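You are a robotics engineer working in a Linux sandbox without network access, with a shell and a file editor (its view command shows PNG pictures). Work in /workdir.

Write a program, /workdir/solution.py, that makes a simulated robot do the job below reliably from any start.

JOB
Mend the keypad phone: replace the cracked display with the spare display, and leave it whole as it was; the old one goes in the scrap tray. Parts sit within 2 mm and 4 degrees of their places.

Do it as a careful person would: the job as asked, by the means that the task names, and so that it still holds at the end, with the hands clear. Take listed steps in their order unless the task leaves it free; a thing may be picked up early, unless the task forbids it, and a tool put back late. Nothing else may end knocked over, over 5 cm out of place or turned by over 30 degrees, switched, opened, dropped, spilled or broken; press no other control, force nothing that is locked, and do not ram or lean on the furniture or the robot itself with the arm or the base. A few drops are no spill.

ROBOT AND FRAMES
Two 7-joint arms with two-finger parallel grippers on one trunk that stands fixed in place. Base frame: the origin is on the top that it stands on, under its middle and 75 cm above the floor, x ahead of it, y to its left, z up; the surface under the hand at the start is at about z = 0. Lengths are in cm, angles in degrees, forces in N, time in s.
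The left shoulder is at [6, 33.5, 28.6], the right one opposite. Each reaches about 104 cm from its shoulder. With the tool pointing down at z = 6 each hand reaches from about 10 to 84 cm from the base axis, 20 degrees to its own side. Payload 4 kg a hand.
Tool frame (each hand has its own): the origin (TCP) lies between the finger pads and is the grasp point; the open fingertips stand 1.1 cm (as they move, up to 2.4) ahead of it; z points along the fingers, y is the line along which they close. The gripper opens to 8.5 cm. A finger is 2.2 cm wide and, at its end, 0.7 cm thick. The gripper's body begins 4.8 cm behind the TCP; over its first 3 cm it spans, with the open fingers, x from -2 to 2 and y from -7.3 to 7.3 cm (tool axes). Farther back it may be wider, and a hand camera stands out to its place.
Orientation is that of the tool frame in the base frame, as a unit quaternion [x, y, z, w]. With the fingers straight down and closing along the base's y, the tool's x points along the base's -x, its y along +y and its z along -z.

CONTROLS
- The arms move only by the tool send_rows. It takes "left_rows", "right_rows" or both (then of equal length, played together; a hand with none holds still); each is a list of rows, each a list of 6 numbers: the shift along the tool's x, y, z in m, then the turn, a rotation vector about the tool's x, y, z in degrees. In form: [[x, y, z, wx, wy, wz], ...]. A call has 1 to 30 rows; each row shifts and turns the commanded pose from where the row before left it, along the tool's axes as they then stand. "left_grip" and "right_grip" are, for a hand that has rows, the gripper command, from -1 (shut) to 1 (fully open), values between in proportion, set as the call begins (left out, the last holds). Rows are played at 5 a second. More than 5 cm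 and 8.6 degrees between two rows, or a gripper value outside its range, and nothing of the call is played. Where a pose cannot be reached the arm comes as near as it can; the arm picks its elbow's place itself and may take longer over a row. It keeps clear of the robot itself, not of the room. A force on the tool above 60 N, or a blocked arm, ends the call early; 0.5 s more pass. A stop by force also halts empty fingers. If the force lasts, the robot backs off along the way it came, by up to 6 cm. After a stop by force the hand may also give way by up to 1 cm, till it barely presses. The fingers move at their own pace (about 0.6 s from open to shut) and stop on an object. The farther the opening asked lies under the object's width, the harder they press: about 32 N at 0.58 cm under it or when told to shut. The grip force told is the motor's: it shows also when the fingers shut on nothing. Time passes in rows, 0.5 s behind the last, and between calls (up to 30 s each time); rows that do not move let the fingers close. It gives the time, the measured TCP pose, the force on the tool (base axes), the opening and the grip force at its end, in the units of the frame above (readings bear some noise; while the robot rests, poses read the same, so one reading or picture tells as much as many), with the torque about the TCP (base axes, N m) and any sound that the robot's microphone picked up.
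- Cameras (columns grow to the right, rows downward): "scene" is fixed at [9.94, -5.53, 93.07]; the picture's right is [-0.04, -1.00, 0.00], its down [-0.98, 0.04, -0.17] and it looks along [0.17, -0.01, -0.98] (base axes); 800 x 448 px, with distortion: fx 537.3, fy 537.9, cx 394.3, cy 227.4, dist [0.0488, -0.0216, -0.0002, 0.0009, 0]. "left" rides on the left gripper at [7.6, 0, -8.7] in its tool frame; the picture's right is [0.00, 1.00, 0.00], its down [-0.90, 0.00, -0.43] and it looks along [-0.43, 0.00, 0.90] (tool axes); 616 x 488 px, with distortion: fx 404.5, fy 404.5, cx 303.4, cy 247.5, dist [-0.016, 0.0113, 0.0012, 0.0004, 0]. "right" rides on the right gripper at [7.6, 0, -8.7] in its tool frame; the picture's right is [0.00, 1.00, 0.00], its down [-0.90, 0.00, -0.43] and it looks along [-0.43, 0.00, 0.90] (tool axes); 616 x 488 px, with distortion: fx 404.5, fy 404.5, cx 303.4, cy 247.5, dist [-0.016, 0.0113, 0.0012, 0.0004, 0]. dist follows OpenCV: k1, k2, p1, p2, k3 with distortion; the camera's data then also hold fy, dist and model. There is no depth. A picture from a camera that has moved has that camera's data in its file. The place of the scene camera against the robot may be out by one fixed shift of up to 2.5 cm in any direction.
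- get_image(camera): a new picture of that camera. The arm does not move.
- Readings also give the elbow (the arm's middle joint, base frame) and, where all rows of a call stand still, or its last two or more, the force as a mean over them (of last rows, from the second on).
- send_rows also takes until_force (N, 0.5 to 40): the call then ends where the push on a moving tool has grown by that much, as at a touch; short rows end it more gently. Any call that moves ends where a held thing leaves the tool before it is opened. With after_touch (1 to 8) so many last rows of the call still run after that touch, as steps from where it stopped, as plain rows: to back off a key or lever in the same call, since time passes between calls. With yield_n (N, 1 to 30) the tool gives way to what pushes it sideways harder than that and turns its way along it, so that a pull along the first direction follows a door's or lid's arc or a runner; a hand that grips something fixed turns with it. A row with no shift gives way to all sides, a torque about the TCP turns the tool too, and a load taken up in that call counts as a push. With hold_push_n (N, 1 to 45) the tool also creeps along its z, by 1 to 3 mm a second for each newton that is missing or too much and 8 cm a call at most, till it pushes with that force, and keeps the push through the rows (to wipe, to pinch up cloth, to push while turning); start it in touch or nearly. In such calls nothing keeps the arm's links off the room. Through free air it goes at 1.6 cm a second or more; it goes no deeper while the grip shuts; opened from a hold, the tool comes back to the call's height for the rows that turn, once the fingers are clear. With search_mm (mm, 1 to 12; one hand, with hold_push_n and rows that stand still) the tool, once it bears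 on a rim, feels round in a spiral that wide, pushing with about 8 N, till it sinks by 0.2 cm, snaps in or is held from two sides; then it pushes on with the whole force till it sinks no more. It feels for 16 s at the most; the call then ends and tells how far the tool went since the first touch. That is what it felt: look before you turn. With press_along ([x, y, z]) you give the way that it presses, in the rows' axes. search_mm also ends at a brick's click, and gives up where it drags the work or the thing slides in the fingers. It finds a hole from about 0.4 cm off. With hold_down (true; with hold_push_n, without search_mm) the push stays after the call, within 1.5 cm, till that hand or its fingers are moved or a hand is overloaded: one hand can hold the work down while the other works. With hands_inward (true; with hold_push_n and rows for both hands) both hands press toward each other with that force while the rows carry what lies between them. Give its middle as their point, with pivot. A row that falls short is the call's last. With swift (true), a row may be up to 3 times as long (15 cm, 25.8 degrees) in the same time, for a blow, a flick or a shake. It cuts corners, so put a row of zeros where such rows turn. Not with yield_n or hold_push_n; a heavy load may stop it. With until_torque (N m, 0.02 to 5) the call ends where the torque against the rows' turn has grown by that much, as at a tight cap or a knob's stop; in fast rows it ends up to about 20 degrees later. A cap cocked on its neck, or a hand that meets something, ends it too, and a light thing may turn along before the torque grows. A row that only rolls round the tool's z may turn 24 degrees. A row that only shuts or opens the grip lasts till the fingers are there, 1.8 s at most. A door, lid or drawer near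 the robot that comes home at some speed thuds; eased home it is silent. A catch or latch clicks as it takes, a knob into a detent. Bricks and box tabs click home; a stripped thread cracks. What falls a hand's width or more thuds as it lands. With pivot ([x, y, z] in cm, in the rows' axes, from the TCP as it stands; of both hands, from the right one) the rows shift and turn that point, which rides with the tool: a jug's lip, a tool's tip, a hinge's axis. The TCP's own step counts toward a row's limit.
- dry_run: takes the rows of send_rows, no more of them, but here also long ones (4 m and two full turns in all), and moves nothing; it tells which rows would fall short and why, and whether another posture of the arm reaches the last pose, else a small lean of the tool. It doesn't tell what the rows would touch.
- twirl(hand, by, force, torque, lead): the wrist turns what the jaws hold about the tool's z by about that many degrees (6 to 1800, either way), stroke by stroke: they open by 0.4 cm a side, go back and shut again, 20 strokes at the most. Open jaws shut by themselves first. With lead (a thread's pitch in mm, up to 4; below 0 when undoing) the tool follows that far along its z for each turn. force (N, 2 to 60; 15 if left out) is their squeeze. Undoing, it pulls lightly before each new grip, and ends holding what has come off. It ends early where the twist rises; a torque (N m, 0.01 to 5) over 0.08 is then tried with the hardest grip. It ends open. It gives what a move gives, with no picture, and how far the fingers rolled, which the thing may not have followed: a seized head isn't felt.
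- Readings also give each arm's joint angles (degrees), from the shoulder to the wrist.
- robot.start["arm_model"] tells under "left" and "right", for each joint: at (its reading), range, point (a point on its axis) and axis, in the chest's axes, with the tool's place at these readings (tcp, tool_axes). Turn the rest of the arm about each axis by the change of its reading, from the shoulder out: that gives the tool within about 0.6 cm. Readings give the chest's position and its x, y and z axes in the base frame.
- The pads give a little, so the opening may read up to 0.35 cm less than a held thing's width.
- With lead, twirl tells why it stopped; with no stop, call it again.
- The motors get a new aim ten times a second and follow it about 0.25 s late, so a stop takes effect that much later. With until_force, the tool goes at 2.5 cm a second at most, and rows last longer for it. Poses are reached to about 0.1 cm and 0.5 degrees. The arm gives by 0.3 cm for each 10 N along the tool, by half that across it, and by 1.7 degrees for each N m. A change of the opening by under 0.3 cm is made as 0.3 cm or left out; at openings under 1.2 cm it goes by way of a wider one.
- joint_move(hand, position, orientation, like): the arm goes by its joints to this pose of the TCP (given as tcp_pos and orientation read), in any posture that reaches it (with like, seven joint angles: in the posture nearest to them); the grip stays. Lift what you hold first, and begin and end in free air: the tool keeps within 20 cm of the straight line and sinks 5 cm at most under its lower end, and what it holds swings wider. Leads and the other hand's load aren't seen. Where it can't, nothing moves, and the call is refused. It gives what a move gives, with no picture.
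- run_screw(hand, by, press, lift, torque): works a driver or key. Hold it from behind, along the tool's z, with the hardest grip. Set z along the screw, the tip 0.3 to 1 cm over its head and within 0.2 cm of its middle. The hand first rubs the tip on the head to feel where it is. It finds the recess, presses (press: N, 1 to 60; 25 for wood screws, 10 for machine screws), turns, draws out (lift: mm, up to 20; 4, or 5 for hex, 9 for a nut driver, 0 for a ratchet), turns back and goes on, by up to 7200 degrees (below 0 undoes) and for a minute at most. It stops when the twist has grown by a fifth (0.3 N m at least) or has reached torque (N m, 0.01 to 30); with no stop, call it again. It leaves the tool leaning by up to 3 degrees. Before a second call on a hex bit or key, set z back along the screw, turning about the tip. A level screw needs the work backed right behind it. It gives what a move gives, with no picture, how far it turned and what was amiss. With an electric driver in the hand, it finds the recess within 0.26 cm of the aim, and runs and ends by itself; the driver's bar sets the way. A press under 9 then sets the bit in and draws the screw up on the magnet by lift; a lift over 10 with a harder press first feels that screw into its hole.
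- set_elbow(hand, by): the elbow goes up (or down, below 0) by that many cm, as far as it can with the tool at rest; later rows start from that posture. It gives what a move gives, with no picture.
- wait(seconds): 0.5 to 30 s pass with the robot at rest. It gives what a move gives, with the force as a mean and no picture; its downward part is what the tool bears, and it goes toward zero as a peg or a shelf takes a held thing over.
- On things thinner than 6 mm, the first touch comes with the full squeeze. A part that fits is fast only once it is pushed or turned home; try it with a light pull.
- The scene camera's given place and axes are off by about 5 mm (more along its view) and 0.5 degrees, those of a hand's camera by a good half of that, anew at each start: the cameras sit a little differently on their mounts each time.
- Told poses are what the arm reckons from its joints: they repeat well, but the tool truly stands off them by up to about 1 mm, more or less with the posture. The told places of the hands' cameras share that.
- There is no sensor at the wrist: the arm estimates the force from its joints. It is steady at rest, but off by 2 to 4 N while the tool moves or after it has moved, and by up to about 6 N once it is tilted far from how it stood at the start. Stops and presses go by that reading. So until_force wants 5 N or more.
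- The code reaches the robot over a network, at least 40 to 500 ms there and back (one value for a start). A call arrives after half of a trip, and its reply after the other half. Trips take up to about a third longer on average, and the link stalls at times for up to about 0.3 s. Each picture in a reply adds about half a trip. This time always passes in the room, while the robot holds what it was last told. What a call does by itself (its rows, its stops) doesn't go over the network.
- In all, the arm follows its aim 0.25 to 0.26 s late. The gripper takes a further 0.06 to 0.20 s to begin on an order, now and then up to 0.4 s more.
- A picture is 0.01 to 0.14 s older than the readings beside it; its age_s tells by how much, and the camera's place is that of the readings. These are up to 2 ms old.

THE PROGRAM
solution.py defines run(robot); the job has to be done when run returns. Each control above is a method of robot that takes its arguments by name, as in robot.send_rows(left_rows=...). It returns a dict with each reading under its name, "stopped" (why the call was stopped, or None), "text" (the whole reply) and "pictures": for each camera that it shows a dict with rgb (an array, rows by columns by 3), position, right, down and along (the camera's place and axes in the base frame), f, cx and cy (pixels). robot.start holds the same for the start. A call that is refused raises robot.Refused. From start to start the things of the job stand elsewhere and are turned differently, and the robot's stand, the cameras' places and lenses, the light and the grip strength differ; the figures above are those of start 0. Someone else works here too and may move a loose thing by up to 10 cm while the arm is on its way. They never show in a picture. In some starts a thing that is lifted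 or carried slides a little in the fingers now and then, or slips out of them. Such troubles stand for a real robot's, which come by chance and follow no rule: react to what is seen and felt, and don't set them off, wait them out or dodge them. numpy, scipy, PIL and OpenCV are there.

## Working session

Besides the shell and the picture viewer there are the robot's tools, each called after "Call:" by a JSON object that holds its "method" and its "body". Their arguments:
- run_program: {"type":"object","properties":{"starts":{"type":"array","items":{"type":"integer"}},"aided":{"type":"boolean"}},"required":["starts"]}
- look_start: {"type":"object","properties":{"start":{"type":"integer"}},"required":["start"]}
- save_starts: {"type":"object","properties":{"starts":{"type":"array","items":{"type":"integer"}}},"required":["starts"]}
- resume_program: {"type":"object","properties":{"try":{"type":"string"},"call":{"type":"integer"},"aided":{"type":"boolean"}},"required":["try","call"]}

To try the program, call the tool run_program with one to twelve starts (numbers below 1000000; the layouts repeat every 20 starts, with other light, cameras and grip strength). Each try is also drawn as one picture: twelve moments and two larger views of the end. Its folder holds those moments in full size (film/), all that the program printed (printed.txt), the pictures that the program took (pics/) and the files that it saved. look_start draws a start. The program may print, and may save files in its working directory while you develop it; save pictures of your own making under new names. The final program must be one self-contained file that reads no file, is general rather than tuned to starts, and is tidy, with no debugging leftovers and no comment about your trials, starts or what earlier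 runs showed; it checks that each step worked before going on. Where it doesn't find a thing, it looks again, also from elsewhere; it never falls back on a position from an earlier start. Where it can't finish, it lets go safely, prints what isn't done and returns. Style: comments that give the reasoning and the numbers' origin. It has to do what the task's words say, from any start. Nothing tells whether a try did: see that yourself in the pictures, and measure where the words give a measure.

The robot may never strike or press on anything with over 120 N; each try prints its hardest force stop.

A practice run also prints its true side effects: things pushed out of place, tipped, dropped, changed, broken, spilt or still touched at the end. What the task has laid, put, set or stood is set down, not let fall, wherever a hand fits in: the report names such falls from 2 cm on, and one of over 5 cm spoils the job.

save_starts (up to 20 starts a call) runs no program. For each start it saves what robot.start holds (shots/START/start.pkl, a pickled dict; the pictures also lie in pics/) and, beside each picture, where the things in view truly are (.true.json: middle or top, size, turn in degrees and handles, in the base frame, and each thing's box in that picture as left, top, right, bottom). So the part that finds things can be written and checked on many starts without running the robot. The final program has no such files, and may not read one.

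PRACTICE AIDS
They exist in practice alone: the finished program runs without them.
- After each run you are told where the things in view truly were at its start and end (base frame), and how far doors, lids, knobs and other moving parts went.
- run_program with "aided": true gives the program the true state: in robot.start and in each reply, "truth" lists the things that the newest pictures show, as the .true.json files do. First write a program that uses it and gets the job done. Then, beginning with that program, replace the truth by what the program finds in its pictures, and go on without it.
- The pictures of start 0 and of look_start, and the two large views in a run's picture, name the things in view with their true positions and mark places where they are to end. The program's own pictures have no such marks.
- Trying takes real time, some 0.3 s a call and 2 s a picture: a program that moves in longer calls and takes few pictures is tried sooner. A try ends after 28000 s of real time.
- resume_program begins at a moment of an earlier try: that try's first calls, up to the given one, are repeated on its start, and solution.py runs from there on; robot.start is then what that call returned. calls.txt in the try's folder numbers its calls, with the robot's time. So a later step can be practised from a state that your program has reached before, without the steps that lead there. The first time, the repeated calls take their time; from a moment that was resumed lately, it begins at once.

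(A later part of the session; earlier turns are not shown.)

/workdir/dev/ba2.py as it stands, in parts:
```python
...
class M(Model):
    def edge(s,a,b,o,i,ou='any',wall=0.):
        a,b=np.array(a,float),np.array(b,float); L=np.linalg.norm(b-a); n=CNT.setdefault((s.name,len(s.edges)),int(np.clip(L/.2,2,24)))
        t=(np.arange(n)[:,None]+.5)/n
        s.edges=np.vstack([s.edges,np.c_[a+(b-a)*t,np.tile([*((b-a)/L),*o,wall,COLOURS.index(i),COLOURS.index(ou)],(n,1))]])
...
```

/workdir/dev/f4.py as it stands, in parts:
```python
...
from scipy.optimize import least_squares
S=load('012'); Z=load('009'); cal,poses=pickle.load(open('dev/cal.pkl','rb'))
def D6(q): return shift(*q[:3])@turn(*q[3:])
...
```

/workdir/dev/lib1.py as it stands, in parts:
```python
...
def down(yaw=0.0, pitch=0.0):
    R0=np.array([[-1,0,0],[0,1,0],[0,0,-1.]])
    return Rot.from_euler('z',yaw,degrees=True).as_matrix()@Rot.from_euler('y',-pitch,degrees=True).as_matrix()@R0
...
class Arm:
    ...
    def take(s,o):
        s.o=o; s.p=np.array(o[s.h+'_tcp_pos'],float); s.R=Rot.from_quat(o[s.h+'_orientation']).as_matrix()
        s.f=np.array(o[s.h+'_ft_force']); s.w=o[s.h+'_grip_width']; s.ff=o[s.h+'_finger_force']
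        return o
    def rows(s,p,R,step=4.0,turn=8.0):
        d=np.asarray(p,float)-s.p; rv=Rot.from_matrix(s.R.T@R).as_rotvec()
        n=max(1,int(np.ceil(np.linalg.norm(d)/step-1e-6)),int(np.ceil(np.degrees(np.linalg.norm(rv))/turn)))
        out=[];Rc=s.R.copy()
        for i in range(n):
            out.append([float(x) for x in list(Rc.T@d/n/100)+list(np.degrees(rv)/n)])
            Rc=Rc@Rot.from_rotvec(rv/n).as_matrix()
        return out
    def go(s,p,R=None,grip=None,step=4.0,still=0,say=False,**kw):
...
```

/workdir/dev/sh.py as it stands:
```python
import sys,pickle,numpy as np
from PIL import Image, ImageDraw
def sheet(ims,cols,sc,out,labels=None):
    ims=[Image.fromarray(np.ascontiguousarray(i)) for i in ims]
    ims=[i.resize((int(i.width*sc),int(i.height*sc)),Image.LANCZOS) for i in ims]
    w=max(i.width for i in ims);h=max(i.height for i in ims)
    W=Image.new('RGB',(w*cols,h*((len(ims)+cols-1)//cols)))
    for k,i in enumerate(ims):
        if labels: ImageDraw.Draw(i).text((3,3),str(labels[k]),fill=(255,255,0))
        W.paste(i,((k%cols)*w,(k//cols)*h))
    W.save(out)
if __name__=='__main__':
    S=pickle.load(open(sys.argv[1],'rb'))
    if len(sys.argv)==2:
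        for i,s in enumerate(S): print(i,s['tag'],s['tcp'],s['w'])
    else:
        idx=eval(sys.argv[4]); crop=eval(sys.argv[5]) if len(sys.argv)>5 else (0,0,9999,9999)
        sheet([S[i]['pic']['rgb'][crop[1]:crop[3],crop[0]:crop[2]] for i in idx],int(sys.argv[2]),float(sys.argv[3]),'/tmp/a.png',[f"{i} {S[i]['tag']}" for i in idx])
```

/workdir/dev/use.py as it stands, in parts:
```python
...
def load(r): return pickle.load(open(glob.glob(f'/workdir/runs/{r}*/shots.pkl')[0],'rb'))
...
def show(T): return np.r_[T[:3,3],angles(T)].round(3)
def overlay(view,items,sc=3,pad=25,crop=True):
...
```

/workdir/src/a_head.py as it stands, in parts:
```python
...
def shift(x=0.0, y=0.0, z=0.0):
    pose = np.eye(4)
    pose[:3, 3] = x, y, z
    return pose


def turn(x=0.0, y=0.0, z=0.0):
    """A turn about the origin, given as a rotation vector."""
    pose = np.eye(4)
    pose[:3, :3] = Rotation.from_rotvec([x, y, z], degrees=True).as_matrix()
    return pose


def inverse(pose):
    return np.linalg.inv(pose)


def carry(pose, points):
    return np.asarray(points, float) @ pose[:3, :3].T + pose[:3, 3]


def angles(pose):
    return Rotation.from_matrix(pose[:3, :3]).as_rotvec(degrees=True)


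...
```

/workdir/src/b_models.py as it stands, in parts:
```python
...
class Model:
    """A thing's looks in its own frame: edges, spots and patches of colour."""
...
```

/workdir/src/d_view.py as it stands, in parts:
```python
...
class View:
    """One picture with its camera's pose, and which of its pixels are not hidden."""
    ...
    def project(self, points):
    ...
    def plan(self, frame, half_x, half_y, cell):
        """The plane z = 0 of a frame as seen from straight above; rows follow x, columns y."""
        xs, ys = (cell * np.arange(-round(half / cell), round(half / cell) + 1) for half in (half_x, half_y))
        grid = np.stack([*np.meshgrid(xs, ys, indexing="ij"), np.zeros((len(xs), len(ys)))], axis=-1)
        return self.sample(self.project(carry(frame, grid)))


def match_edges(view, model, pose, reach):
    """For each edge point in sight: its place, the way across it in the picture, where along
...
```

```bash
cd /workdir; cut -c1-420 runs/014_start8/printed.txt | head -8; cat > dev/f5.py <<'E'
exec(open('/workdir/dev/use.py').read())
S=load('014')
m=Model('c',11.6,5,-.8,0); m.box(-5.8,5.8,2.484,-.07,'red',wall=.86,corner=.8); m.box(-4.948,-.327,1.939,0,'red',hole=True); m.box(.79,4.808,1.959,0,'red',wall=.17,hole=True)
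G=shift(23.8,-5,2.6); c=np.zeros(3)
for k,s in enumerate(S):
    v=View(s['pic']); f=Fit(v,m,G,(1,1,1,.3,.3,3)); G=f.pose
    if k==0: c0=v.camera[:3,3].copy(); t0=s['tcp'].copy(); g0=G.copy(); cam0=v.camera.copy(); R0=s['R']
    if 'd' in s: c=c+s['d']
    print(s['tag'],'cmd',c.round(2),'read',(s['tcp']-t0).round(2),'cam->tcp',(carry(v.camera@inverse(cam0),t0)-t0).round(2),'rot',angles(v.camera@inverse(cam0)).round(2),'vis err',(G[:3,3]-g0[:3,3]).round(2))
E
python3 dev/f5.py
```

```text
{'name': 'spare display', 'centre': [11.8, 9.7, 1.3], 'size': [3.6, 4.4, 0.4], 'yaw': -101.0, 'tilt': 0, 'foot_top_z': [1.1, 1.5]} {'name': 'parts mat', 'centre': [18.1, 13.1, 0.6], 'size': [18.0, 20.0, 1.1], 'yaw': -101.0, 'tilt': 0, 'foot_top_z': [0.0, 1.1]}
left go [11.8  9.7 10. ] at [11.81  9.83 10.04] rot err [ 0.   0.  -0.3] f [-0.7  0.4 -1.2] w 8.53 0.0 t 59.3 [] 
[11.8, 9.7, 3.5] -11.0 {'stopped': None, 'text': 'every row is in reach', 'every row is in reach': '', 'pictures': {}}
[11.8, 9.7, 3.5] 30 {'stopped': None, 'text': 'every row is in reach', 'every row is in reach': '', 'pictures': {}}
[11.8, 9.7, 3.5] -30 {'stopped': None, 'text': 'every row is in reach', 'every row is in reach': '', 'pictures': {}}
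[12, 17, 3] 0 {'stopped': None, 'text': 'left hand would fall short: row 2, 3 (row 2: joint 4 at its end (1 is at the shoulder); short by 3.2 cm and 4.0 degrees; no clear posture reaches the last pose from here; it does with the tool turned by [11.0, 11.0, 0.0] degrees about the base axes)', 'left hand would fall short': 'row 2, 3 (row 2: joint 4 at its end (1 is at the shoulder); short by 3.2 cm and 4.0 degrees; no 
[12, 17, 3] -30 {'stopped': None, 'text': 'left hand would fall short: row 2, 3 (row 2: joint 4 at its end (1 is at the shoulder); short by 3.2 cm and 6.0 degrees; no clear posture reaches the last pose from here; it does with the tool turned by [7.0, 13.0, 0.0] degrees about the base axes)', 'left hand would fall short': 'row 2, 3 (row 2: joint 4 at its end (1 is at the shoulder); short by 3.2 cm and 6.0 degrees; no
[12, 17, 3] 30 {'stopped': None, 'text': 'left hand would fall short: row 3, 4, 5, 6 (row 3: joint 4 at its end (1 is at the shoulder); short by 1.6 cm and 6.0 degrees; no clear posture reaches the last pose from here; it does with the tool turned by [13.0, 8.0, 0.0] degrees about the base axes)', 'left hand would fall short': 'row 3, 4, 5, 6 (row 3: joint 4 at its end (1 is at the shoulder); short by 1.6 cm and 6.0 
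a cmd [0. 0. 0.] read [0. 0. 0.] cam->tcp [0. 0. 0.] rot [-0. -0.  0.] vis err [0. 0. 0.]
b cmd [0. 0. 0.] read [ 0.01 -0.01  0.  ] cam->tcp [-0.  0. -0.] rot [0.   0.01 0.  ] vis err [-0.  0.  0.]
c cmd [0. 0. 0.] read [ 0.01 -0.01  0.  ] cam->tcp [-0.  0. -0.] rot [0.01 0.01 0.  ] vis err [-0.  0. -0.]
a cmd [ 0.01 -0.01  0.01] read [ 0.   -0.01  0.  ] cam->tcp [-0.  0. -0.] rot [0.01 0.01 0.  ] vis err [-0.  0. -0.]
b cmd [ 0.01 -0.01  0.01] read [ 0.01 -0.01  0.  ] cam->tcp [-0.  0. -0.] rot [0.01 0.01 0.  ] vis err [-0.  0. -0.]
c cmd [ 0.01 -0.01  0.01] read [ 0.01 -0.01  0.  ] cam->tcp [-0.  0. -0.] rot [0. 0. 0.] vis err [-0.01  0.   -0.  ]
a cmd [ 0.01 -0.03  0.02] read [ 0.15 -0.03  0.11] cam->tcp [ 0.11 -0.05  0.1 ] rot [-0.01 -0.02  0.03] vis err [ 0.01  0.   -0.01]
b cmd [ 0.01 -0.03  0.02] read [ 0.13 -0.02  0.1 ] cam->tcp [ 0.1  -0.04  0.09] rot [ 0.01 -0.02  0.02] vis err [ 0.    0.   -0.01]
c cmd [ 0.01 -0.03  0.02] read [ 0.13 -0.02  0.1 ] cam->tcp [ 0.09 -0.04  0.09] rot [ 0.01 -0.02  0.02] vis err [-0.01  0.   -0.01]
a cmd [0.08 0.01 0.  ] read [0.12 0.07 0.08] cam->tcp [0.14 0.07 0.08] rot [0.01 0.01 0.03] vis err [-0.01 -0.    0.  ]
b cmd [0.08 0.01 0.  ] read [0.13 0.06 0.1 ] cam->tcp [0.14 0.05 0.1 ] rot [-0.    0.    0.03] vis err [-0. -0.  0.]
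c cmd [0.08 0.01 0.  ] read [0.13 0.06 0.1 ] cam->tcp [0.14 0.05 0.09] rot [-0.    0.    0.04] vis err [-0.01 -0.   -0.  ]
a cmd [ 0.01 -0.02  0.01] read [ 0.1  -0.05  0.11] cam->tcp [ 0.09 -0.06  0.11] rot [-0.    0.01  0.02] vis err [-0.02 -0.01  0.01]
b cmd [ 0.01 -0.02  0.01] read [ 0.1  -0.03  0.1 ] cam->tcp [ 0.1  -0.05  0.11] rot [0.   0.01 0.02] vis err [-0.01 -0.01  0.02]
c cmd [ 0.01 -0.02  0.01] read [ 0.1  -0.03  0.1 ] cam->tcp [ 0.1  -0.04  0.11] rot [0.01 0.01 0.03] vis err [-0.01  0.    0.02]
a cmd [-0.1  -0.03 -0.01] read [0.   0.02 0.08] cam->tcp [-0.01  0.02  0.1 ] rot [ 0.01 -0.03  0.02] vis err [-0.01  0.02  0.01]
b cmd [-0.1  -0.03 -0.01] read [0.01 0.01 0.08] cam->tcp [0.   0.02 0.1 ] rot [ 0.   -0.02  0.03] vis err [-0.02  0.03  0.02]
c cmd [-0.1  -0.03 -0.01] read [0.01 0.01 0.08] cam->tcp [0.   0.02 0.1 ] rot [ 0.   -0.02  0.03] vis err [-0.01  0.03  0.02]
a cmd [-0.21 -0.11 -0.03] read [-0.14 -0.07 -0.04] cam->tcp [-0.16 -0.06 -0.02] rot [0.01 0.01 0.03] vis err [-0.01  0.    0.  ]
b cmd [-0.21 -0.11 -0.03] read [-0.13 -0.08 -0.03] cam->tcp [-0.14 -0.07 -0.02] rot [-0.01  0.    0.04] vis err [ 0.    0.01 -0.  ]
c cmd [-0.21 -0.11 -0.03] read [-0.13 -0.08 -0.03] cam->tcp [-0.14 -0.07 -0.02] rot [-0.01  0.01  0.04] vis err [ 0.    0.01 -0.  ]
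a cmd [-0.15  0.05 -0.03] read [-0.07  0.04 -0.03] cam->tcp [-0.1   0.06 -0.03] rot [0.02 0.01 0.03] vis err [-0.    0.02 -0.  ]
b cmd [-0.15  0.05 -0.03] read [-0.07  0.03 -0.02] cam->tcp [-0.11  0.03 -0.03] rot [0.01 0.01 0.02] vis err [-0.01  0.01 -0.01]
c cmd [-0.15  0.05 -0.03] read [-0.07  0.02 -0.02] cam->tcp [-0.11  0.03 -0.03] rot [0.01 0.01 0.03] vis err [-0.01  0.01 -0.01]
a cmd [ 0.05 -0.05 -0.02] read [ 0.12 -0.06 -0.03] cam->tcp [ 0.08 -0.08 -0.01] rot [-0.01  0.01  0.03] vis err [-0.01 -0.02  0.01]
b cmd [ 0.05 -0.05 -0.02] read [ 0.1  -0.05 -0.03] cam->tcp [ 0.06 -0.07 -0.01] rot [ 0.   -0.    0.02] vis err [-0.02 -0.01  0.01]
c cmd [ 0.05 -0.05 -0.02] read [ 0.1  -0.05 -0.03] cam->tcp [ 0.06 -0.07 -0.01] rot [ 0.01 -0.    0.02] vis err [-0.02 -0.01  0.01]
a cmd [ 0.19 -0.04 -0.05] read [ 0.23  0.01 -0.02] cam->tcp [ 0.21  0.   -0.02] rot [0.   0.01 0.03] vis err [-0.01  0.    0.  ]
b cmd [ 0.19 -0.04 -0.05] read [ 0.22  0.01 -0.03] cam->tcp [ 0.2   0.   -0.02] rot [ 0.01 -0.    0.02] vis err [-0.01  0.    0.01]
c cmd [ 0.19 -0.04 -0.05] read [ 0.21  0.01 -0.03] cam->tcp [ 0.2   0.01 -0.02] rot [ 0.01 -0.    0.02] vis err [-0.01  0.    0.01]
a cmd [-0.73 -0.5   0.01] read [-0.67 -0.44  0.1 ] cam->tcp [-0.69 -0.48  0.11] rot [ 0.   -0.03  0.01] vis err [-0.01 -0.02  0.01]
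b cmd [-0.73 -0.5   0.01] read [-0.66 -0.44  0.1 ] cam->tcp [-0.69 -0.47  0.11] rot [-0.01 -0.    0.01] vis err [ 0.13 -0.02  0.01]
c cmd [-0.73 -0.5   0.01] read [-0.66 -0.44  0.1 ] cam->tcp [-0.69 -0.47  0.11] rot [-0.01 -0.    0.01] vis err [ 0.54 -0.02  0.01]
a cmd [-1.74 -0.71 -0.03] read [-1.69 -0.66 -0.03] cam->tcp [-1.71 -0.69 -0.05] rot [ 0.05 -0.04  0.02] vis err [ 0.54 -0.02  0.  ]
b cmd [-1.74 -0.71 -0.03] read [-1.66 -0.68 -0.01] cam->tcp [-1.69 -0.71 -0.03] rot [-0.   -0.01  0.03] vis err [ 0.54 -0.01  0.  ]
c cmd [-1.74 -0.71 -0.03] read [-1.66 -0.68 -0.01] cam->tcp [-1.69 -0.71 -0.03] rot [ 0.   -0.01  0.03] vis err [ 0.54 -0.01  0.  ]
a cmd [-1.2  -0.49  0.07] read [-1.13 -0.51  0.11] cam->tcp [-1.13 -0.53  0.12] rot [-0.04 -0.01  0.04] vis err [ 0.55 -0.02  0.  ]
b cmd [-1.2  -0.49  0.07] read [-1.16 -0.5   0.09] cam->tcp [-1.16 -0.52  0.1 ] rot [ 0.   -0.02  0.02] vis err [ 0.54 -0.02  0.01]
c cmd [-1.2  -0.49  0.07] read [-1.16 -0.5   0.09] cam->tcp [-1.16 -0.52  0.1 ] rot [-0.   -0.02  0.02] vis err [ 0.54 -0.02  0.01]
a cmd [-1.85 -0.62  0.31] read [-1.8  -0.55  0.33] cam->tcp [-1.79 -0.58  0.37] rot [ 0.02 -0.05  0.01] vis err [ 0.54 -0.02  0.04]
b cmd [-1.85 -0.62  0.31] read [-1.78 -0.56  0.33] cam->tcp [-1.77 -0.58  0.35] rot [ 0.02 -0.02  0.04] vis err [ 0.55 -0.02  0.03]
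c cmd [-1.85 -0.62  0.31] read [-1.77 -0.56  0.33] cam->tcp [-1.77 -0.58  0.36] rot [ 0.01 -0.02  0.04] vis err [ 0.54 -0.02  0.04]
```

```bash
cd /workdir; cat > dev/f6.py <<'E'
exec(open('/workdir/dev/use.py').read())
import json
S=load('014')
m=Model('c',11.6,5,-.8,0); m.box(-5.8,5.8,2.484,-.07,'red',wall=.86,corner=.8); m.box(-4.948,-.327,1.939,0,'red',hole=True); m.box(.79,4.808,1.959,0,'red',wall=.17,hole=True)
G=shift(23.8,-5,2.6); ims=[]
for k,s in enumerate(S[:34]):
    v=View(s['pic']); f=Fit(v,m,G,(1,1,1,.3,.3,3)); G=f.pose
    if k in (0,30,31,32): print(show(G),f.match); ims.append(overlay(v,[(m,G)],2))
sheet(ims,4,1,'/tmp/a.png')
for n in range(20):
    t=json.load(open(f'shots/{n}/pics/000_scene.true.json')); t=t['things'] if isinstance(t,dict) else t
    d={x['name']:x for x in t}
    def c(k): return (d[k].get('centre')[:2],d[k]['yaw']) if k in d else None
    mt=d['parts mat']; T=shift(*mt['centre'])@turn(z=mt['yaw']+90)
    P=carry(T,[[4,4,0],[4,-4,0],[-6,4,0],[-6,0,0]])
    print(n,'mat',c('parts mat'),'tray',c('scrap tray'),'leaf',c('leaflet'),'sh.dist',np.hypot(P[:,0]-6,P[:,1]-33.5).round())
E
python3 dev/f6.py
```

```text
[23.61  -5.133  2.908  0.011 -0.068 -0.295] 0.5875473860015197
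[23.603 -5.154  2.917  0.089 -0.201 -0.29 ] 0.587392159301372
[23.739 -5.154  2.914  0.078 -0.231 -0.296] 0.5948477202746649
[24.146 -5.155  2.915  0.036 -0.226 -0.298] 0.9345574141417443
0 mat ([31.6, 16.2], -86.0) tray ([27.6, -21.6], -90.0) leaf ([57.3, -4.9], -97.0) sh.dist [32. 37. 24. 26.]
1 mat ([26.9, 17.1], -85.0) tray ([25.2, -22.2], -66.0) leaf ([55.9, -4.3], -85.0) sh.dist [27. 32. 19. 23.]
2 mat ([36.6, 15.3], -69.0) tray None leaf ([60.5, -11.3], -91.0) sh.dist [35. 41. 29. 32.]
3 mat ([30.1, 15.8], -93.0) tray None leaf ([55.1, -7.4], -90.0) sh.dist [32. 35. 23. 25.]
4 mat ([24.5, 13.6], -90.0) tray ([21.2, -19.0], -103.0) leaf ([57.6, 1.8], -90.0) sh.dist [28. 33. 20. 24.]
5 mat ([24.8, 12.6], -73.0) tray ([36.4, -19.7], -91.0) leaf ([55.9, -7.6], -88.0) sh.dist [27. 33. 22. 26.]
6 mat ([27.3, 13.5], -115.0) tray ([23.3, -16.3], 104.0) leaf ([53.6, -1.7], -86.0) sh.dist [32. 34. 22. 24.]
7 mat ([30.9, 10.7], -92.0) tray ([21.5, -19.6], -55.0) leaf ([56.7, -7.2], -84.0) sh.dist [35. 39. 27. 29.]
8 mat ([18.1, 13.1], -101.0) tray ([28.4, -26.2], -70.0) leaf ([52.8, 0.1], -90.0) sh.dist [24. 29. 17. 20.]Traceback (most recent call last):
  File "/workdir/dev/f6.py", line 14, in <module>
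    mt=d['parts mat']; T=shift(*mt['centre'])@turn(z=mt['yaw']+90)
       ~^^^^^^^^^^^^^
KeyError: 'parts mat'
```

View /tmp/a.png

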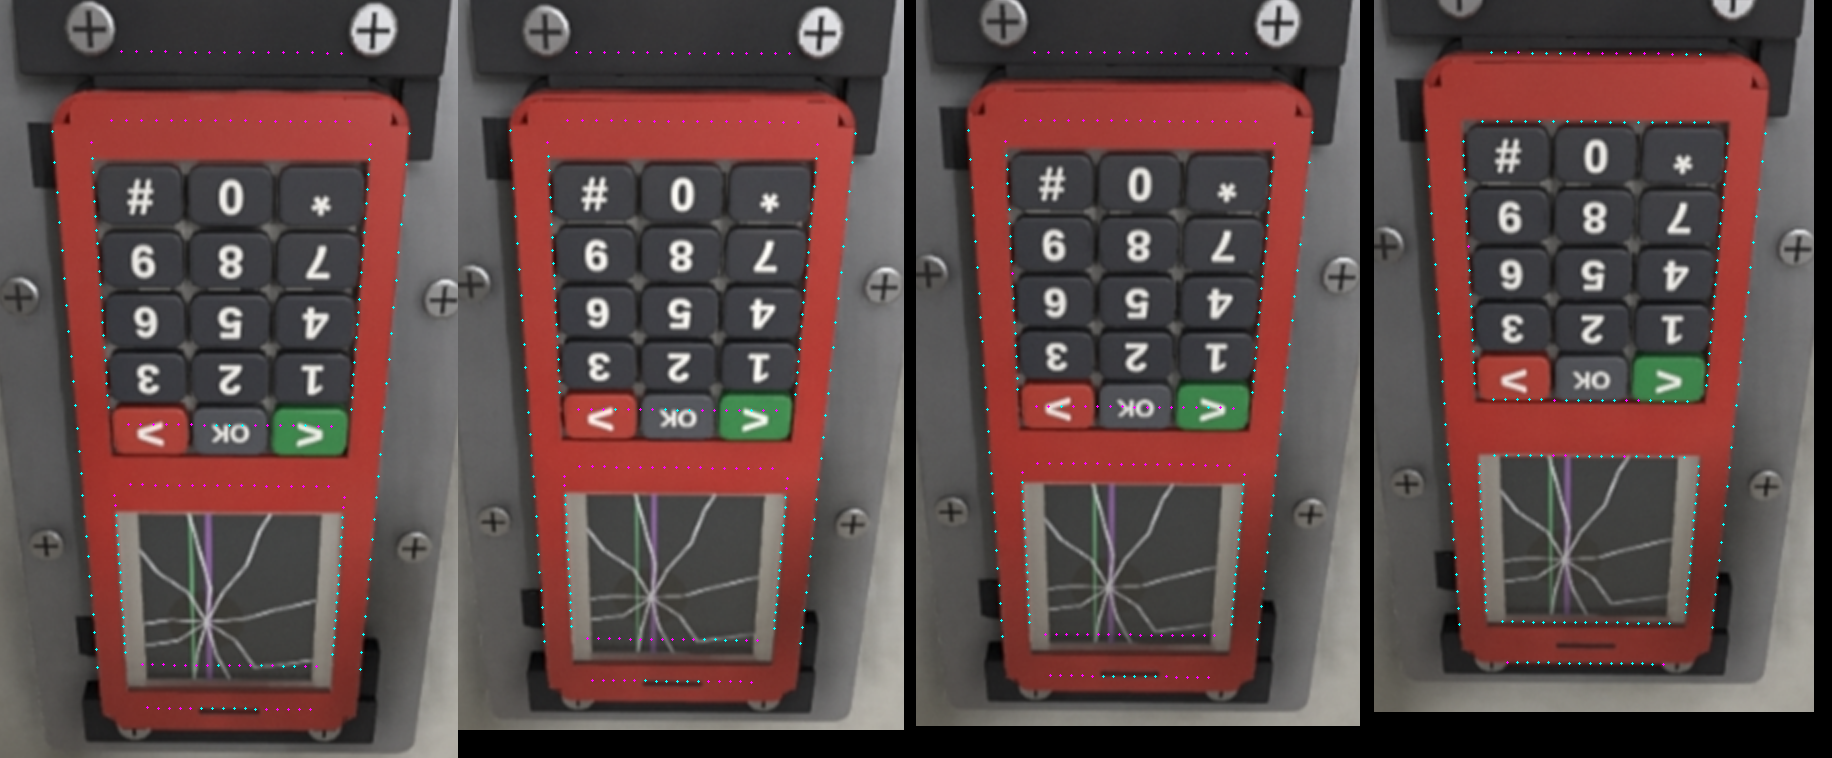

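```bash
cd /workdir; python3 - <<'E'
import json
P=json.load(open('dev/par.json'))
for i in range(5): print('['+', '.join(f"({(i-2)*.9+P[f'gx{3*i+j}']:.3f}, {(j-1)*1.3+P[f'gy{3*i+j}']:.3f})" for j in range(3))+'],')
E
cat > dev/f7.py <<'E'
exec(open('/workdir/dev/use.py').read())
from scipy.optimize import least_squares
import json
cal,poses=pickle.load(open('dev/cal.pkl','rb'))
def D6(q): return shift(*q[:3])@turn(*q[3:])
def draw(q):
    c,zr,tip,xb=q
    m=Model('f',2.2,8.5,-2.65,1.1)
    for side in (-1,1):
        y=4.25*side
        m.edge((0.61,y,tip),(-0.6,y,tip),(0,0,1),'dark')
        m.edge((xb,y,0.51),(xb,y,-2.5),(-1,0,0),'dark')
        m.edge((c,y+.05*side,c),(c,y+.66*side,c),(1,0,1),'dark')
        m.edge((xb,y+.03*side,zr),(xb,y+.3*side,zr),(-1,0,-1),'dark')
    return m
m=draw([.95,-2.65,1.1,-1.1]); out=[]
for n in range(20):
  s=pickle.load(open(f'shots/{n}/start.pkl','rb'))
  for h in ('left','right'):
    v=View(s['pictures'][h]); T=shift(*s[h+'_tcp_pos']); T[:3,:3]=Rotation.from_quat(s[h+'_orientation']).as_matrix()
    f=Fit(v,m,T,(.3,.3,.3,.3,.3,.3),(24,16,10,6,4,3,2)); 
    pl,w,fo,cl=match_edges(v,m,f.pose,3)
    if len(fo)!=len(m.edges): print(n,h,'part hidden',show(inverse(T)@f.pose)); continue
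    def res(q): return np.r_[((v.project(carry(f.pose@shift(*q[2:5])@turn(*q[5:8]),draw([*q[:2],1.1,-1.1]).edges[:,:3]))*w).sum(1)-fo)*(cl>.2),q[5:8]*3]
    r=least_squares(res,[.95,-2.65,0,0,0,0,0,0],loss='cauchy',f_scale=.5); out.append(r.x[:2]); print(n,h,show(inverse(T)@f.pose),round(f.match,2),r.x[:2],np.median(abs(r.fun)).round(2))
print(np.median(out,0))
S=load('012');Z=load('009')
v=View(S[84]['pic']); v.camera=v.camera@D6(cal[0]); v2=View(Z[0]['pic']); v2.camera=v2.camera@D6(cal[1]); v3=View(S[53]['pic']); v3.camera=v3.camera@D6(cal[0])
ims=[]
for vv,T in ((v2,shift(31.6,16.2,1.05)@turn(z=4)),(v3,shift(36.6,15.3,1.05)@turn(z=21))):
    im=np.clip(vv.plan(T,11,10,.025)[0]*170,0,255).astype(np.uint8)
    for k in range(-10,11):
        cv2.line(im,(390,440+40*k),(410,440+40*k),(0,255,255)); cv2.putText(im,str(k),(412,444+40*k),0,.4,(0,255,255)); cv2.line(im,(400+40*k,430),(400+40*k,450),(0,255,255))
    ims.append(im)
sheet(ims,2,1,'/tmp/a.png')
E
python3 dev/f7.py
```

```text
[(-1.848, -1.275), (-1.847, 0.009), (-1.744, 1.292)],
[(-0.917, -1.278), (-0.922, 0.008), (-0.869, 1.286)],
[(0.001, -1.269), (0.012, 0.005), (-0.005, 1.274)],
[(0.928, -1.291), (0.922, 0.001), (0.901, 1.290)],
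[(1.884, -1.270), (1.860, 0.025), (1.882, 1.285)],
0 left [ 0.13   0.096 -0.111 -0.149 -0.001  0.009] 0.96 [ 0.95  -2.625] 0.09
0 right [ 0.446  0.286 -0.246 -0.05   0.016 -0.019] 0.96 [ 0.954 -2.639] 0.05
1 left part hidden [ 0.33  -0.328 -0.543  0.049 -0.025  0.061]
1 right part hidden [ 0.24   0.116 -0.711 -0.174 -0.004  0.11 ]
2 left [ 0.155 -0.001  0.     0.159 -0.009 -0.064] 0.96 [ 0.943 -2.624] 0.05
2 right [-0.132 -0.002  0.032  0.09  -0.026 -0.014] 0.94 [ 0.95  -2.638] 0.04
3 left part hidden [ 0.044  0.097 -0.302  0.063  0.025 -0.13 ]
3 right part hidden [ 0.332 -0.095 -0.496 -0.223  0.035  0.202]
4 left [-0.182  0.391  0.413 -0.104  0.036  0.146] 0.95 [ 0.956 -2.618] 0.07
4 right [ 0.508  0.096 -0.213  0.041 -0.018  0.045] 0.96 [ 0.951 -2.628] 0.08
5 left [ 0.253  0.053 -0.054 -0.006  0.003 -0.012] 0.92 [ 0.945 -2.636] 0.06
5 right [ 0.239 -0.008 -0.352  0.055  0.009 -0.006] 0.96 [ 0.986 -2.633] 0.06
6 left [ 0.236 -0.164 -0.09   0.168 -0.028 -0.104] 0.92 [ 0.943 -2.616] 0.03
6 right [ 0.078 -0.123 -0.226 -0.24   0.024  0.173] 0.95 [ 0.948 -2.637] 0.05
7 left [ 0.287 -0.071 -0.055  0.218  0.052 -0.216] 0.96 [ 0.958 -2.626] 0.06
7 right [-0.345 -0.197  0.494 -0.165  0.036  0.151] 0.95 [ 0.95  -2.639] 0.04
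8 left part hidden [-0.26  -0.13  -0.255  0.062  0.    -0.016]
8 right part hidden [ 0.093  0.182 -0.4   -0.115 -0.012  0.06 ]
9 left [-0.092  0.282  0.314 -0.129 -0.003  0.064] 0.95 [ 0.952 -2.629] 0.04
9 right part hidden [-0.522 -0.174 -0.021 -0.072  0.03  -0.006]
10 left part hidden [ 0.25  -0.052 -0.308  0.059 -0.022 -0.032]
10 right [ 0.61   0.04  -0.227  0.069  0.034 -0.03 ] 0.96 [ 0.944 -2.637] 0.08
11 left part hidden [ 0.48   0.423 -0.533 -0.161 -0.003  0.016]
11 right [0.083 0.092 0.169 0.09  0.022 0.024] 0.96 [ 0.952 -2.636] 0.04
12 left [ 0.146 -0.435  0.283 -0.197 -0.014  0.185] 0.98 [ 0.953 -2.63 ] 0.03
12 right [ 0.002 -0.041  0.147 -0.022  0.     0.01 ] 0.9 [ 0.943 -2.615] 0.05
13 left part hidden [-0.148 -0.079 -0.158 -0.052 -0.032  0.038]
13 right [ 0.077  0.057  0.178  0.118  0.031 -0.06 ] 0.96 [ 0.957 -2.645] 0.05
14 left [-0.116 -0.122  0.488  0.075 -0.002 -0.041] 0.94 [ 0.943 -2.618] 0.04
14 right [ 0.135 -0.26   0.199  0.155  0.024 -0.105] 0.95 [ 0.955 -2.645] 0.04
15 left [-0.448 -0.136  0.64   0.137  0.019 -0.12 ] 0.61 [ 0.931 -2.698] 0.06
15 right [ 0.319  0.149 -0.246  0.099 -0.005 -0.064] 0.98 [ 0.955 -2.632] 0.04
16 left [ 0.313  0.131 -0.108 -0.008 -0.017  0.009] 0.87 [ 0.932 -2.611] 0.07
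16 right [ 0.287  0.366 -0.033  0.132  0.034 -0.102] 0.96 [ 0.954 -2.637] 0.06
17 left part hidden [ 0.45   0.029 -0.527 -0.237 -0.02   0.121]
17 right part hidden [-0.224  0.199 -0.109 -0.025  0.054 -0.003]
18 left [ 0.626  0.015  0.174  0.027 -0.002 -0.112] 0.91 [ 0.954 -2.615] 0.11
18 right [ 0.265  0.449 -0.226 -0.028 -0.038 -0.027] 0.97 [ 0.947 -2.629] 0.05
19 left part hidden [-0.052 -0.245 -0.173 -0.025  0.022 -0.083]
19 right [-0.554 -0.044  0.261 -0.257  0.024  0.19 ] 0.94 [ 0.957 -2.633] 0.05
[ 0.951 -2.632]
```

View /tmp/a.png

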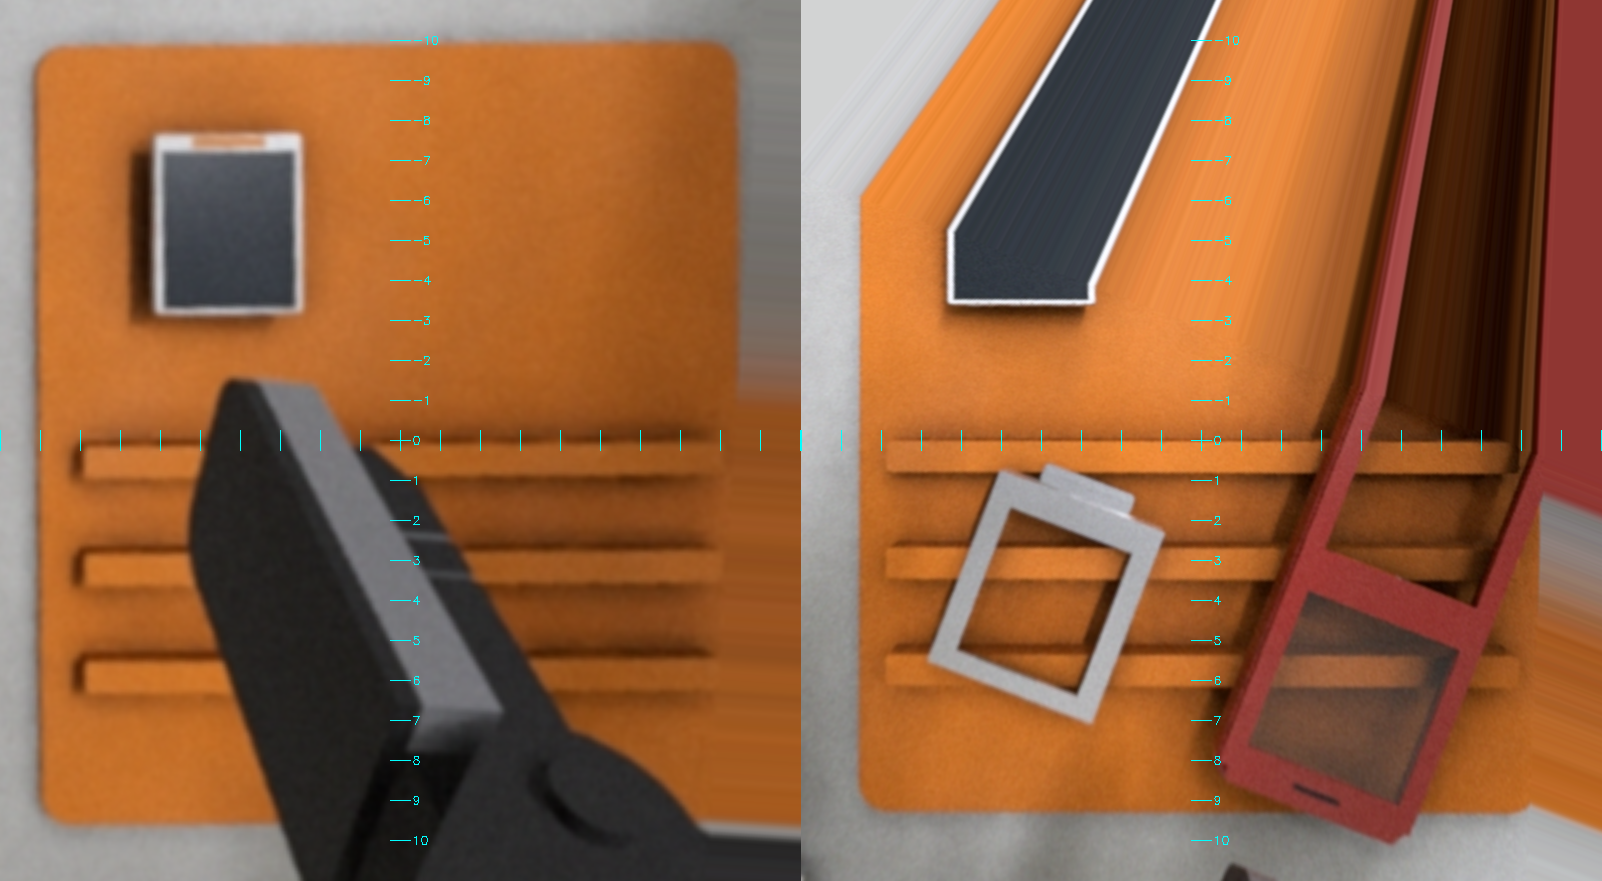

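```bash
cd /workdir; cat > dev/e14.py <<'E'
D=down()
def run(robot):
    L=Arm(robot,'left'); R=Arm(robot,'right')
    for A,y in((R,-40),(L,20)):
        A.go([A.p[0],A.p[1],35],D); A.go([30,y,35],D,say=True)
    L.go([31,-5,6],D,say=True)
    def ok(p,Rm):
        r=robot.dry_run(left_rows=L.rows(p,Rm,step=4)); return 'every row' in r['text']
    for y in (-42,-37,-32,-27,-22,-17,-12,0,10,15,20,25,30,38):
        line=''
        for x in (8,12,16,20,24,28,34,40,46):
            d=np.array([x-6,y-33.5]); n=np.linalg.norm(d); d/=n; s=1 if n>40 else -1
            c='.'
            for k,lean in enumerate((0,12,24)):
                Rm=Rot.from_rotvec(np.radians(lean*s)*np.array([d[1],-d[0],0])).as_matrix()@D
                if ok([x,y,3],Rm): c=str(k); break
            line+=c+' '
        print(y,line)
    print([(yw,ok([28,10,4],down(yw))) for yw in range(-180,181,30)])
    print([(yw,ok([30,-5,4],down(yw))) for yw in range(-180,181,30)])
E
cat dev/lib1.py dev/e14.py > solution.py; python3 - <<'E'
import json,glob
for n in range(20):
    d={}
    for f in glob.glob(f'/workdir/shots/{n}/pics/*.true.json'):
        t=json.load(open(f)); t=t['things'] if isinstance(t,dict) else t
        d.update({x['name']:x for x in t})
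    def c(k): return (d[k].get('centre')[:2],d[k]['yaw']) if k in d else None
    print(n,'mat',c('parts mat'),'tray',c('scrap tray'),'leaf',c('leaflet'))
E
```

```text
0 mat ([31.6, 16.2], -86.0) tray ([27.6, -21.6], -90.0) leaf ([57.3, -4.9], -97.0)
1 mat ([26.9, 17.1], -85.0) tray ([25.2, -22.2], -66.0) leaf ([55.9, -4.3], -85.0)
2 mat ([36.6, 15.3], -69.0) tray None leaf ([60.5, -11.3], -91.0)
3 mat ([30.1, 15.8], -93.0) tray None leaf ([55.1, -7.4], -90.0)
4 mat ([24.5, 13.6], -90.0) tray ([21.2, -19.0], -103.0) leaf ([57.6, 1.8], -90.0)
5 mat ([24.8, 12.6], -73.0) tray ([36.4, -19.7], -91.0) leaf ([55.9, -7.6], -88.0)
6 mat ([27.3, 13.5], -115.0) tray ([23.3, -16.3], 104.0) leaf ([53.6, -1.7], -86.0)
7 mat ([30.9, 10.7], -92.0) tray ([21.5, -19.6], -55.0) leaf ([56.7, -7.2], -84.0)
8 mat ([18.1, 13.1], -101.0) tray ([28.4, -26.2], -70.0) leaf ([52.8, 0.1], -90.0)
9 mat None tray ([22.9, -24.6], -97.0) leaf ([55.3, -13.6], -93.0)
10 mat ([26.6, 15.8], -121.0) tray ([34.1, -21.2], -109.0) leaf ([57.2, -12.4], -94.0)
11 mat ([23.9, 8.2], -103.0) tray ([27.2, -23.9], -115.0) leaf ([51.9, -1.1], -91.0)
12 mat ([28.7, 13.8], -78.0) tray ([24.2, -19.3], -115.0) leaf ([56.2, -7.3], -87.0)
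13 mat None tray ([13.5, -17.5], -80.0) leaf ([52.7, -0.7], -92.0)
14 mat ([28.2, 11.2], -97.0) tray ([21.9, -22.9], -100.0) leaf ([56.2, -8.4], -91.0)
15 mat ([31.0, 16.0], -95.0) tray ([35.6, -27.4], -114.0) leaf ([57.2, -15.4], -85.0)
16 mat ([34.1, 15.9], -90.0) tray ([33.6, -24.5], -101.0) leaf ([59.6, -14.0], -93.0)
17 mat ([33.7, 13.9], -106.0) tray ([23.2, -27.5], -69.0) leaf ([58.1, -10.1], -87.0)
18 mat ([26.3, 15.9], -81.0) tray ([21.8, -25.4], -72.0) leaf ([57.6, 0.2], -85.0)
19 mat ([26.6, 9.6], -123.0) tray ([32.0, -31.3], -126.0) leaf ([56.4, -1.6], -90.0)
```

Call:
{"method": "run_program", "body": {"starts": [0], "aided": true}}

```text
start 0: the program ran to its end; ended at 96 s after 247 calls; force stops 0; side effects: none; picture: runs/015_start0/film.png
truly, at the start (base frame, cm): spare display middle [26.5, 11.3, 1.3], turned -86.0 degrees; keypad middle [26.2, -5.0, 2.3], turned -90.0 degrees; display bezel middle [31.3, -5.0, 2.2], turned -90.0 degrees; phone cover middle [28.8, -5.0, 2.2], turned -90.0 degrees; cracked display middle [31.5, -5.0, 2.2], turned -90.0 degrees; scrap top [27.6, -21.6, 0.4], turned -90.0 degrees; leaflet middle [57.3, -4.9, 13.3], turned -97.0 degrees; scrap tray middle [27.6, -21.6, 1.1], turned -90.0 degrees; parts mat middle [31.6, 16.2, 0.6], turned -86.0 degrees; keypad phone middle [28.8, -5.0, 1.5], turned -90.0 degrees
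truly, at the end (base frame, cm): spare display middle [26.5, 11.3, 1.3], turned -86.0 degrees; keypad middle [26.2, -5.0, 2.3], turned -90.0 degrees; display bezel middle [31.3, -5.0, 2.2], turned -90.0 degrees; phone cover middle [28.8, -5.0, 2.2], turned -90.0 degrees; cracked display middle [31.5, -5.0, 2.2], turned -90.0 degrees; scrap top [27.6, -21.6, 0.4], turned -90.0 degrees; keypad phone middle [28.8, -5.0, 1.5], turned -90.0 degrees; scrap tray middle [27.6, -21.6, 1.1], turned -90.0 degrees; parts mat middle [31.6, 16.2, 0.6], turned -86.0 degrees; leaflet middle [57.3, -4.9, 13.3], turned -97.0 degrees
right go [ 30 -40  35] at [ 30.04 -40.05  35.11] rot err [ 0.1 -0.2 -0.1] f [ 1.5  0.5 -1.5] w 8.5 0.0 t 3.3 [] 
left go [30 20 35] at [29.99 19.96 35.08] rot err [-0.1 -0.3  0. ] f [-0.2 -0.5  1. ] w 8.5 0.1 t 6.4 [] 
left go [31 -5  6] at [30.89 -4.89  5.88] rot err [0.3 0.3 0. ] f [-0.2 -0.7 -0.2] w 8.5 0.1 t 9.3 [] 
-42 . . . . 1 2 2 2 2 
-37 . . . . 1 1 1 1 2 
-32 . . . . 0 1 1 0 1 
-27 . . 1 0 0 0 0 0 0 
-22 2 0 0 0 0 0 0 0 0 
-17 0 0 0 0 0 0 0 0 0 
-12 0 0 0 0 0 0 0 0 0 
0 2 0 0 0 0 0 0 0 0 
10 0 0 0 0 0 0 0 0 0 
15 1 1 1 0 0 0 0 0 0 
20 2 2 1 1 1 0 0 0 0 
25 . . 2 2 1 0 0 0 0 
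30 . . 2 2 1 1 0 0 0 
38 . . . 2 1 1 0 0 0 
[(-180, False), (-150, False), (-120, True), (-90, True), (-60, True), (-30, True), (0, True), (30, True), (60, True), (90, True), (120, True), (150, True), (180, True)]
[(-180, False), (-150, False), (-120, True), (-90, True), (-60, True), (-30, True), (0, True), (30, True), (60, True), (90, True), (120, True), (150, True), (180, True)]
```

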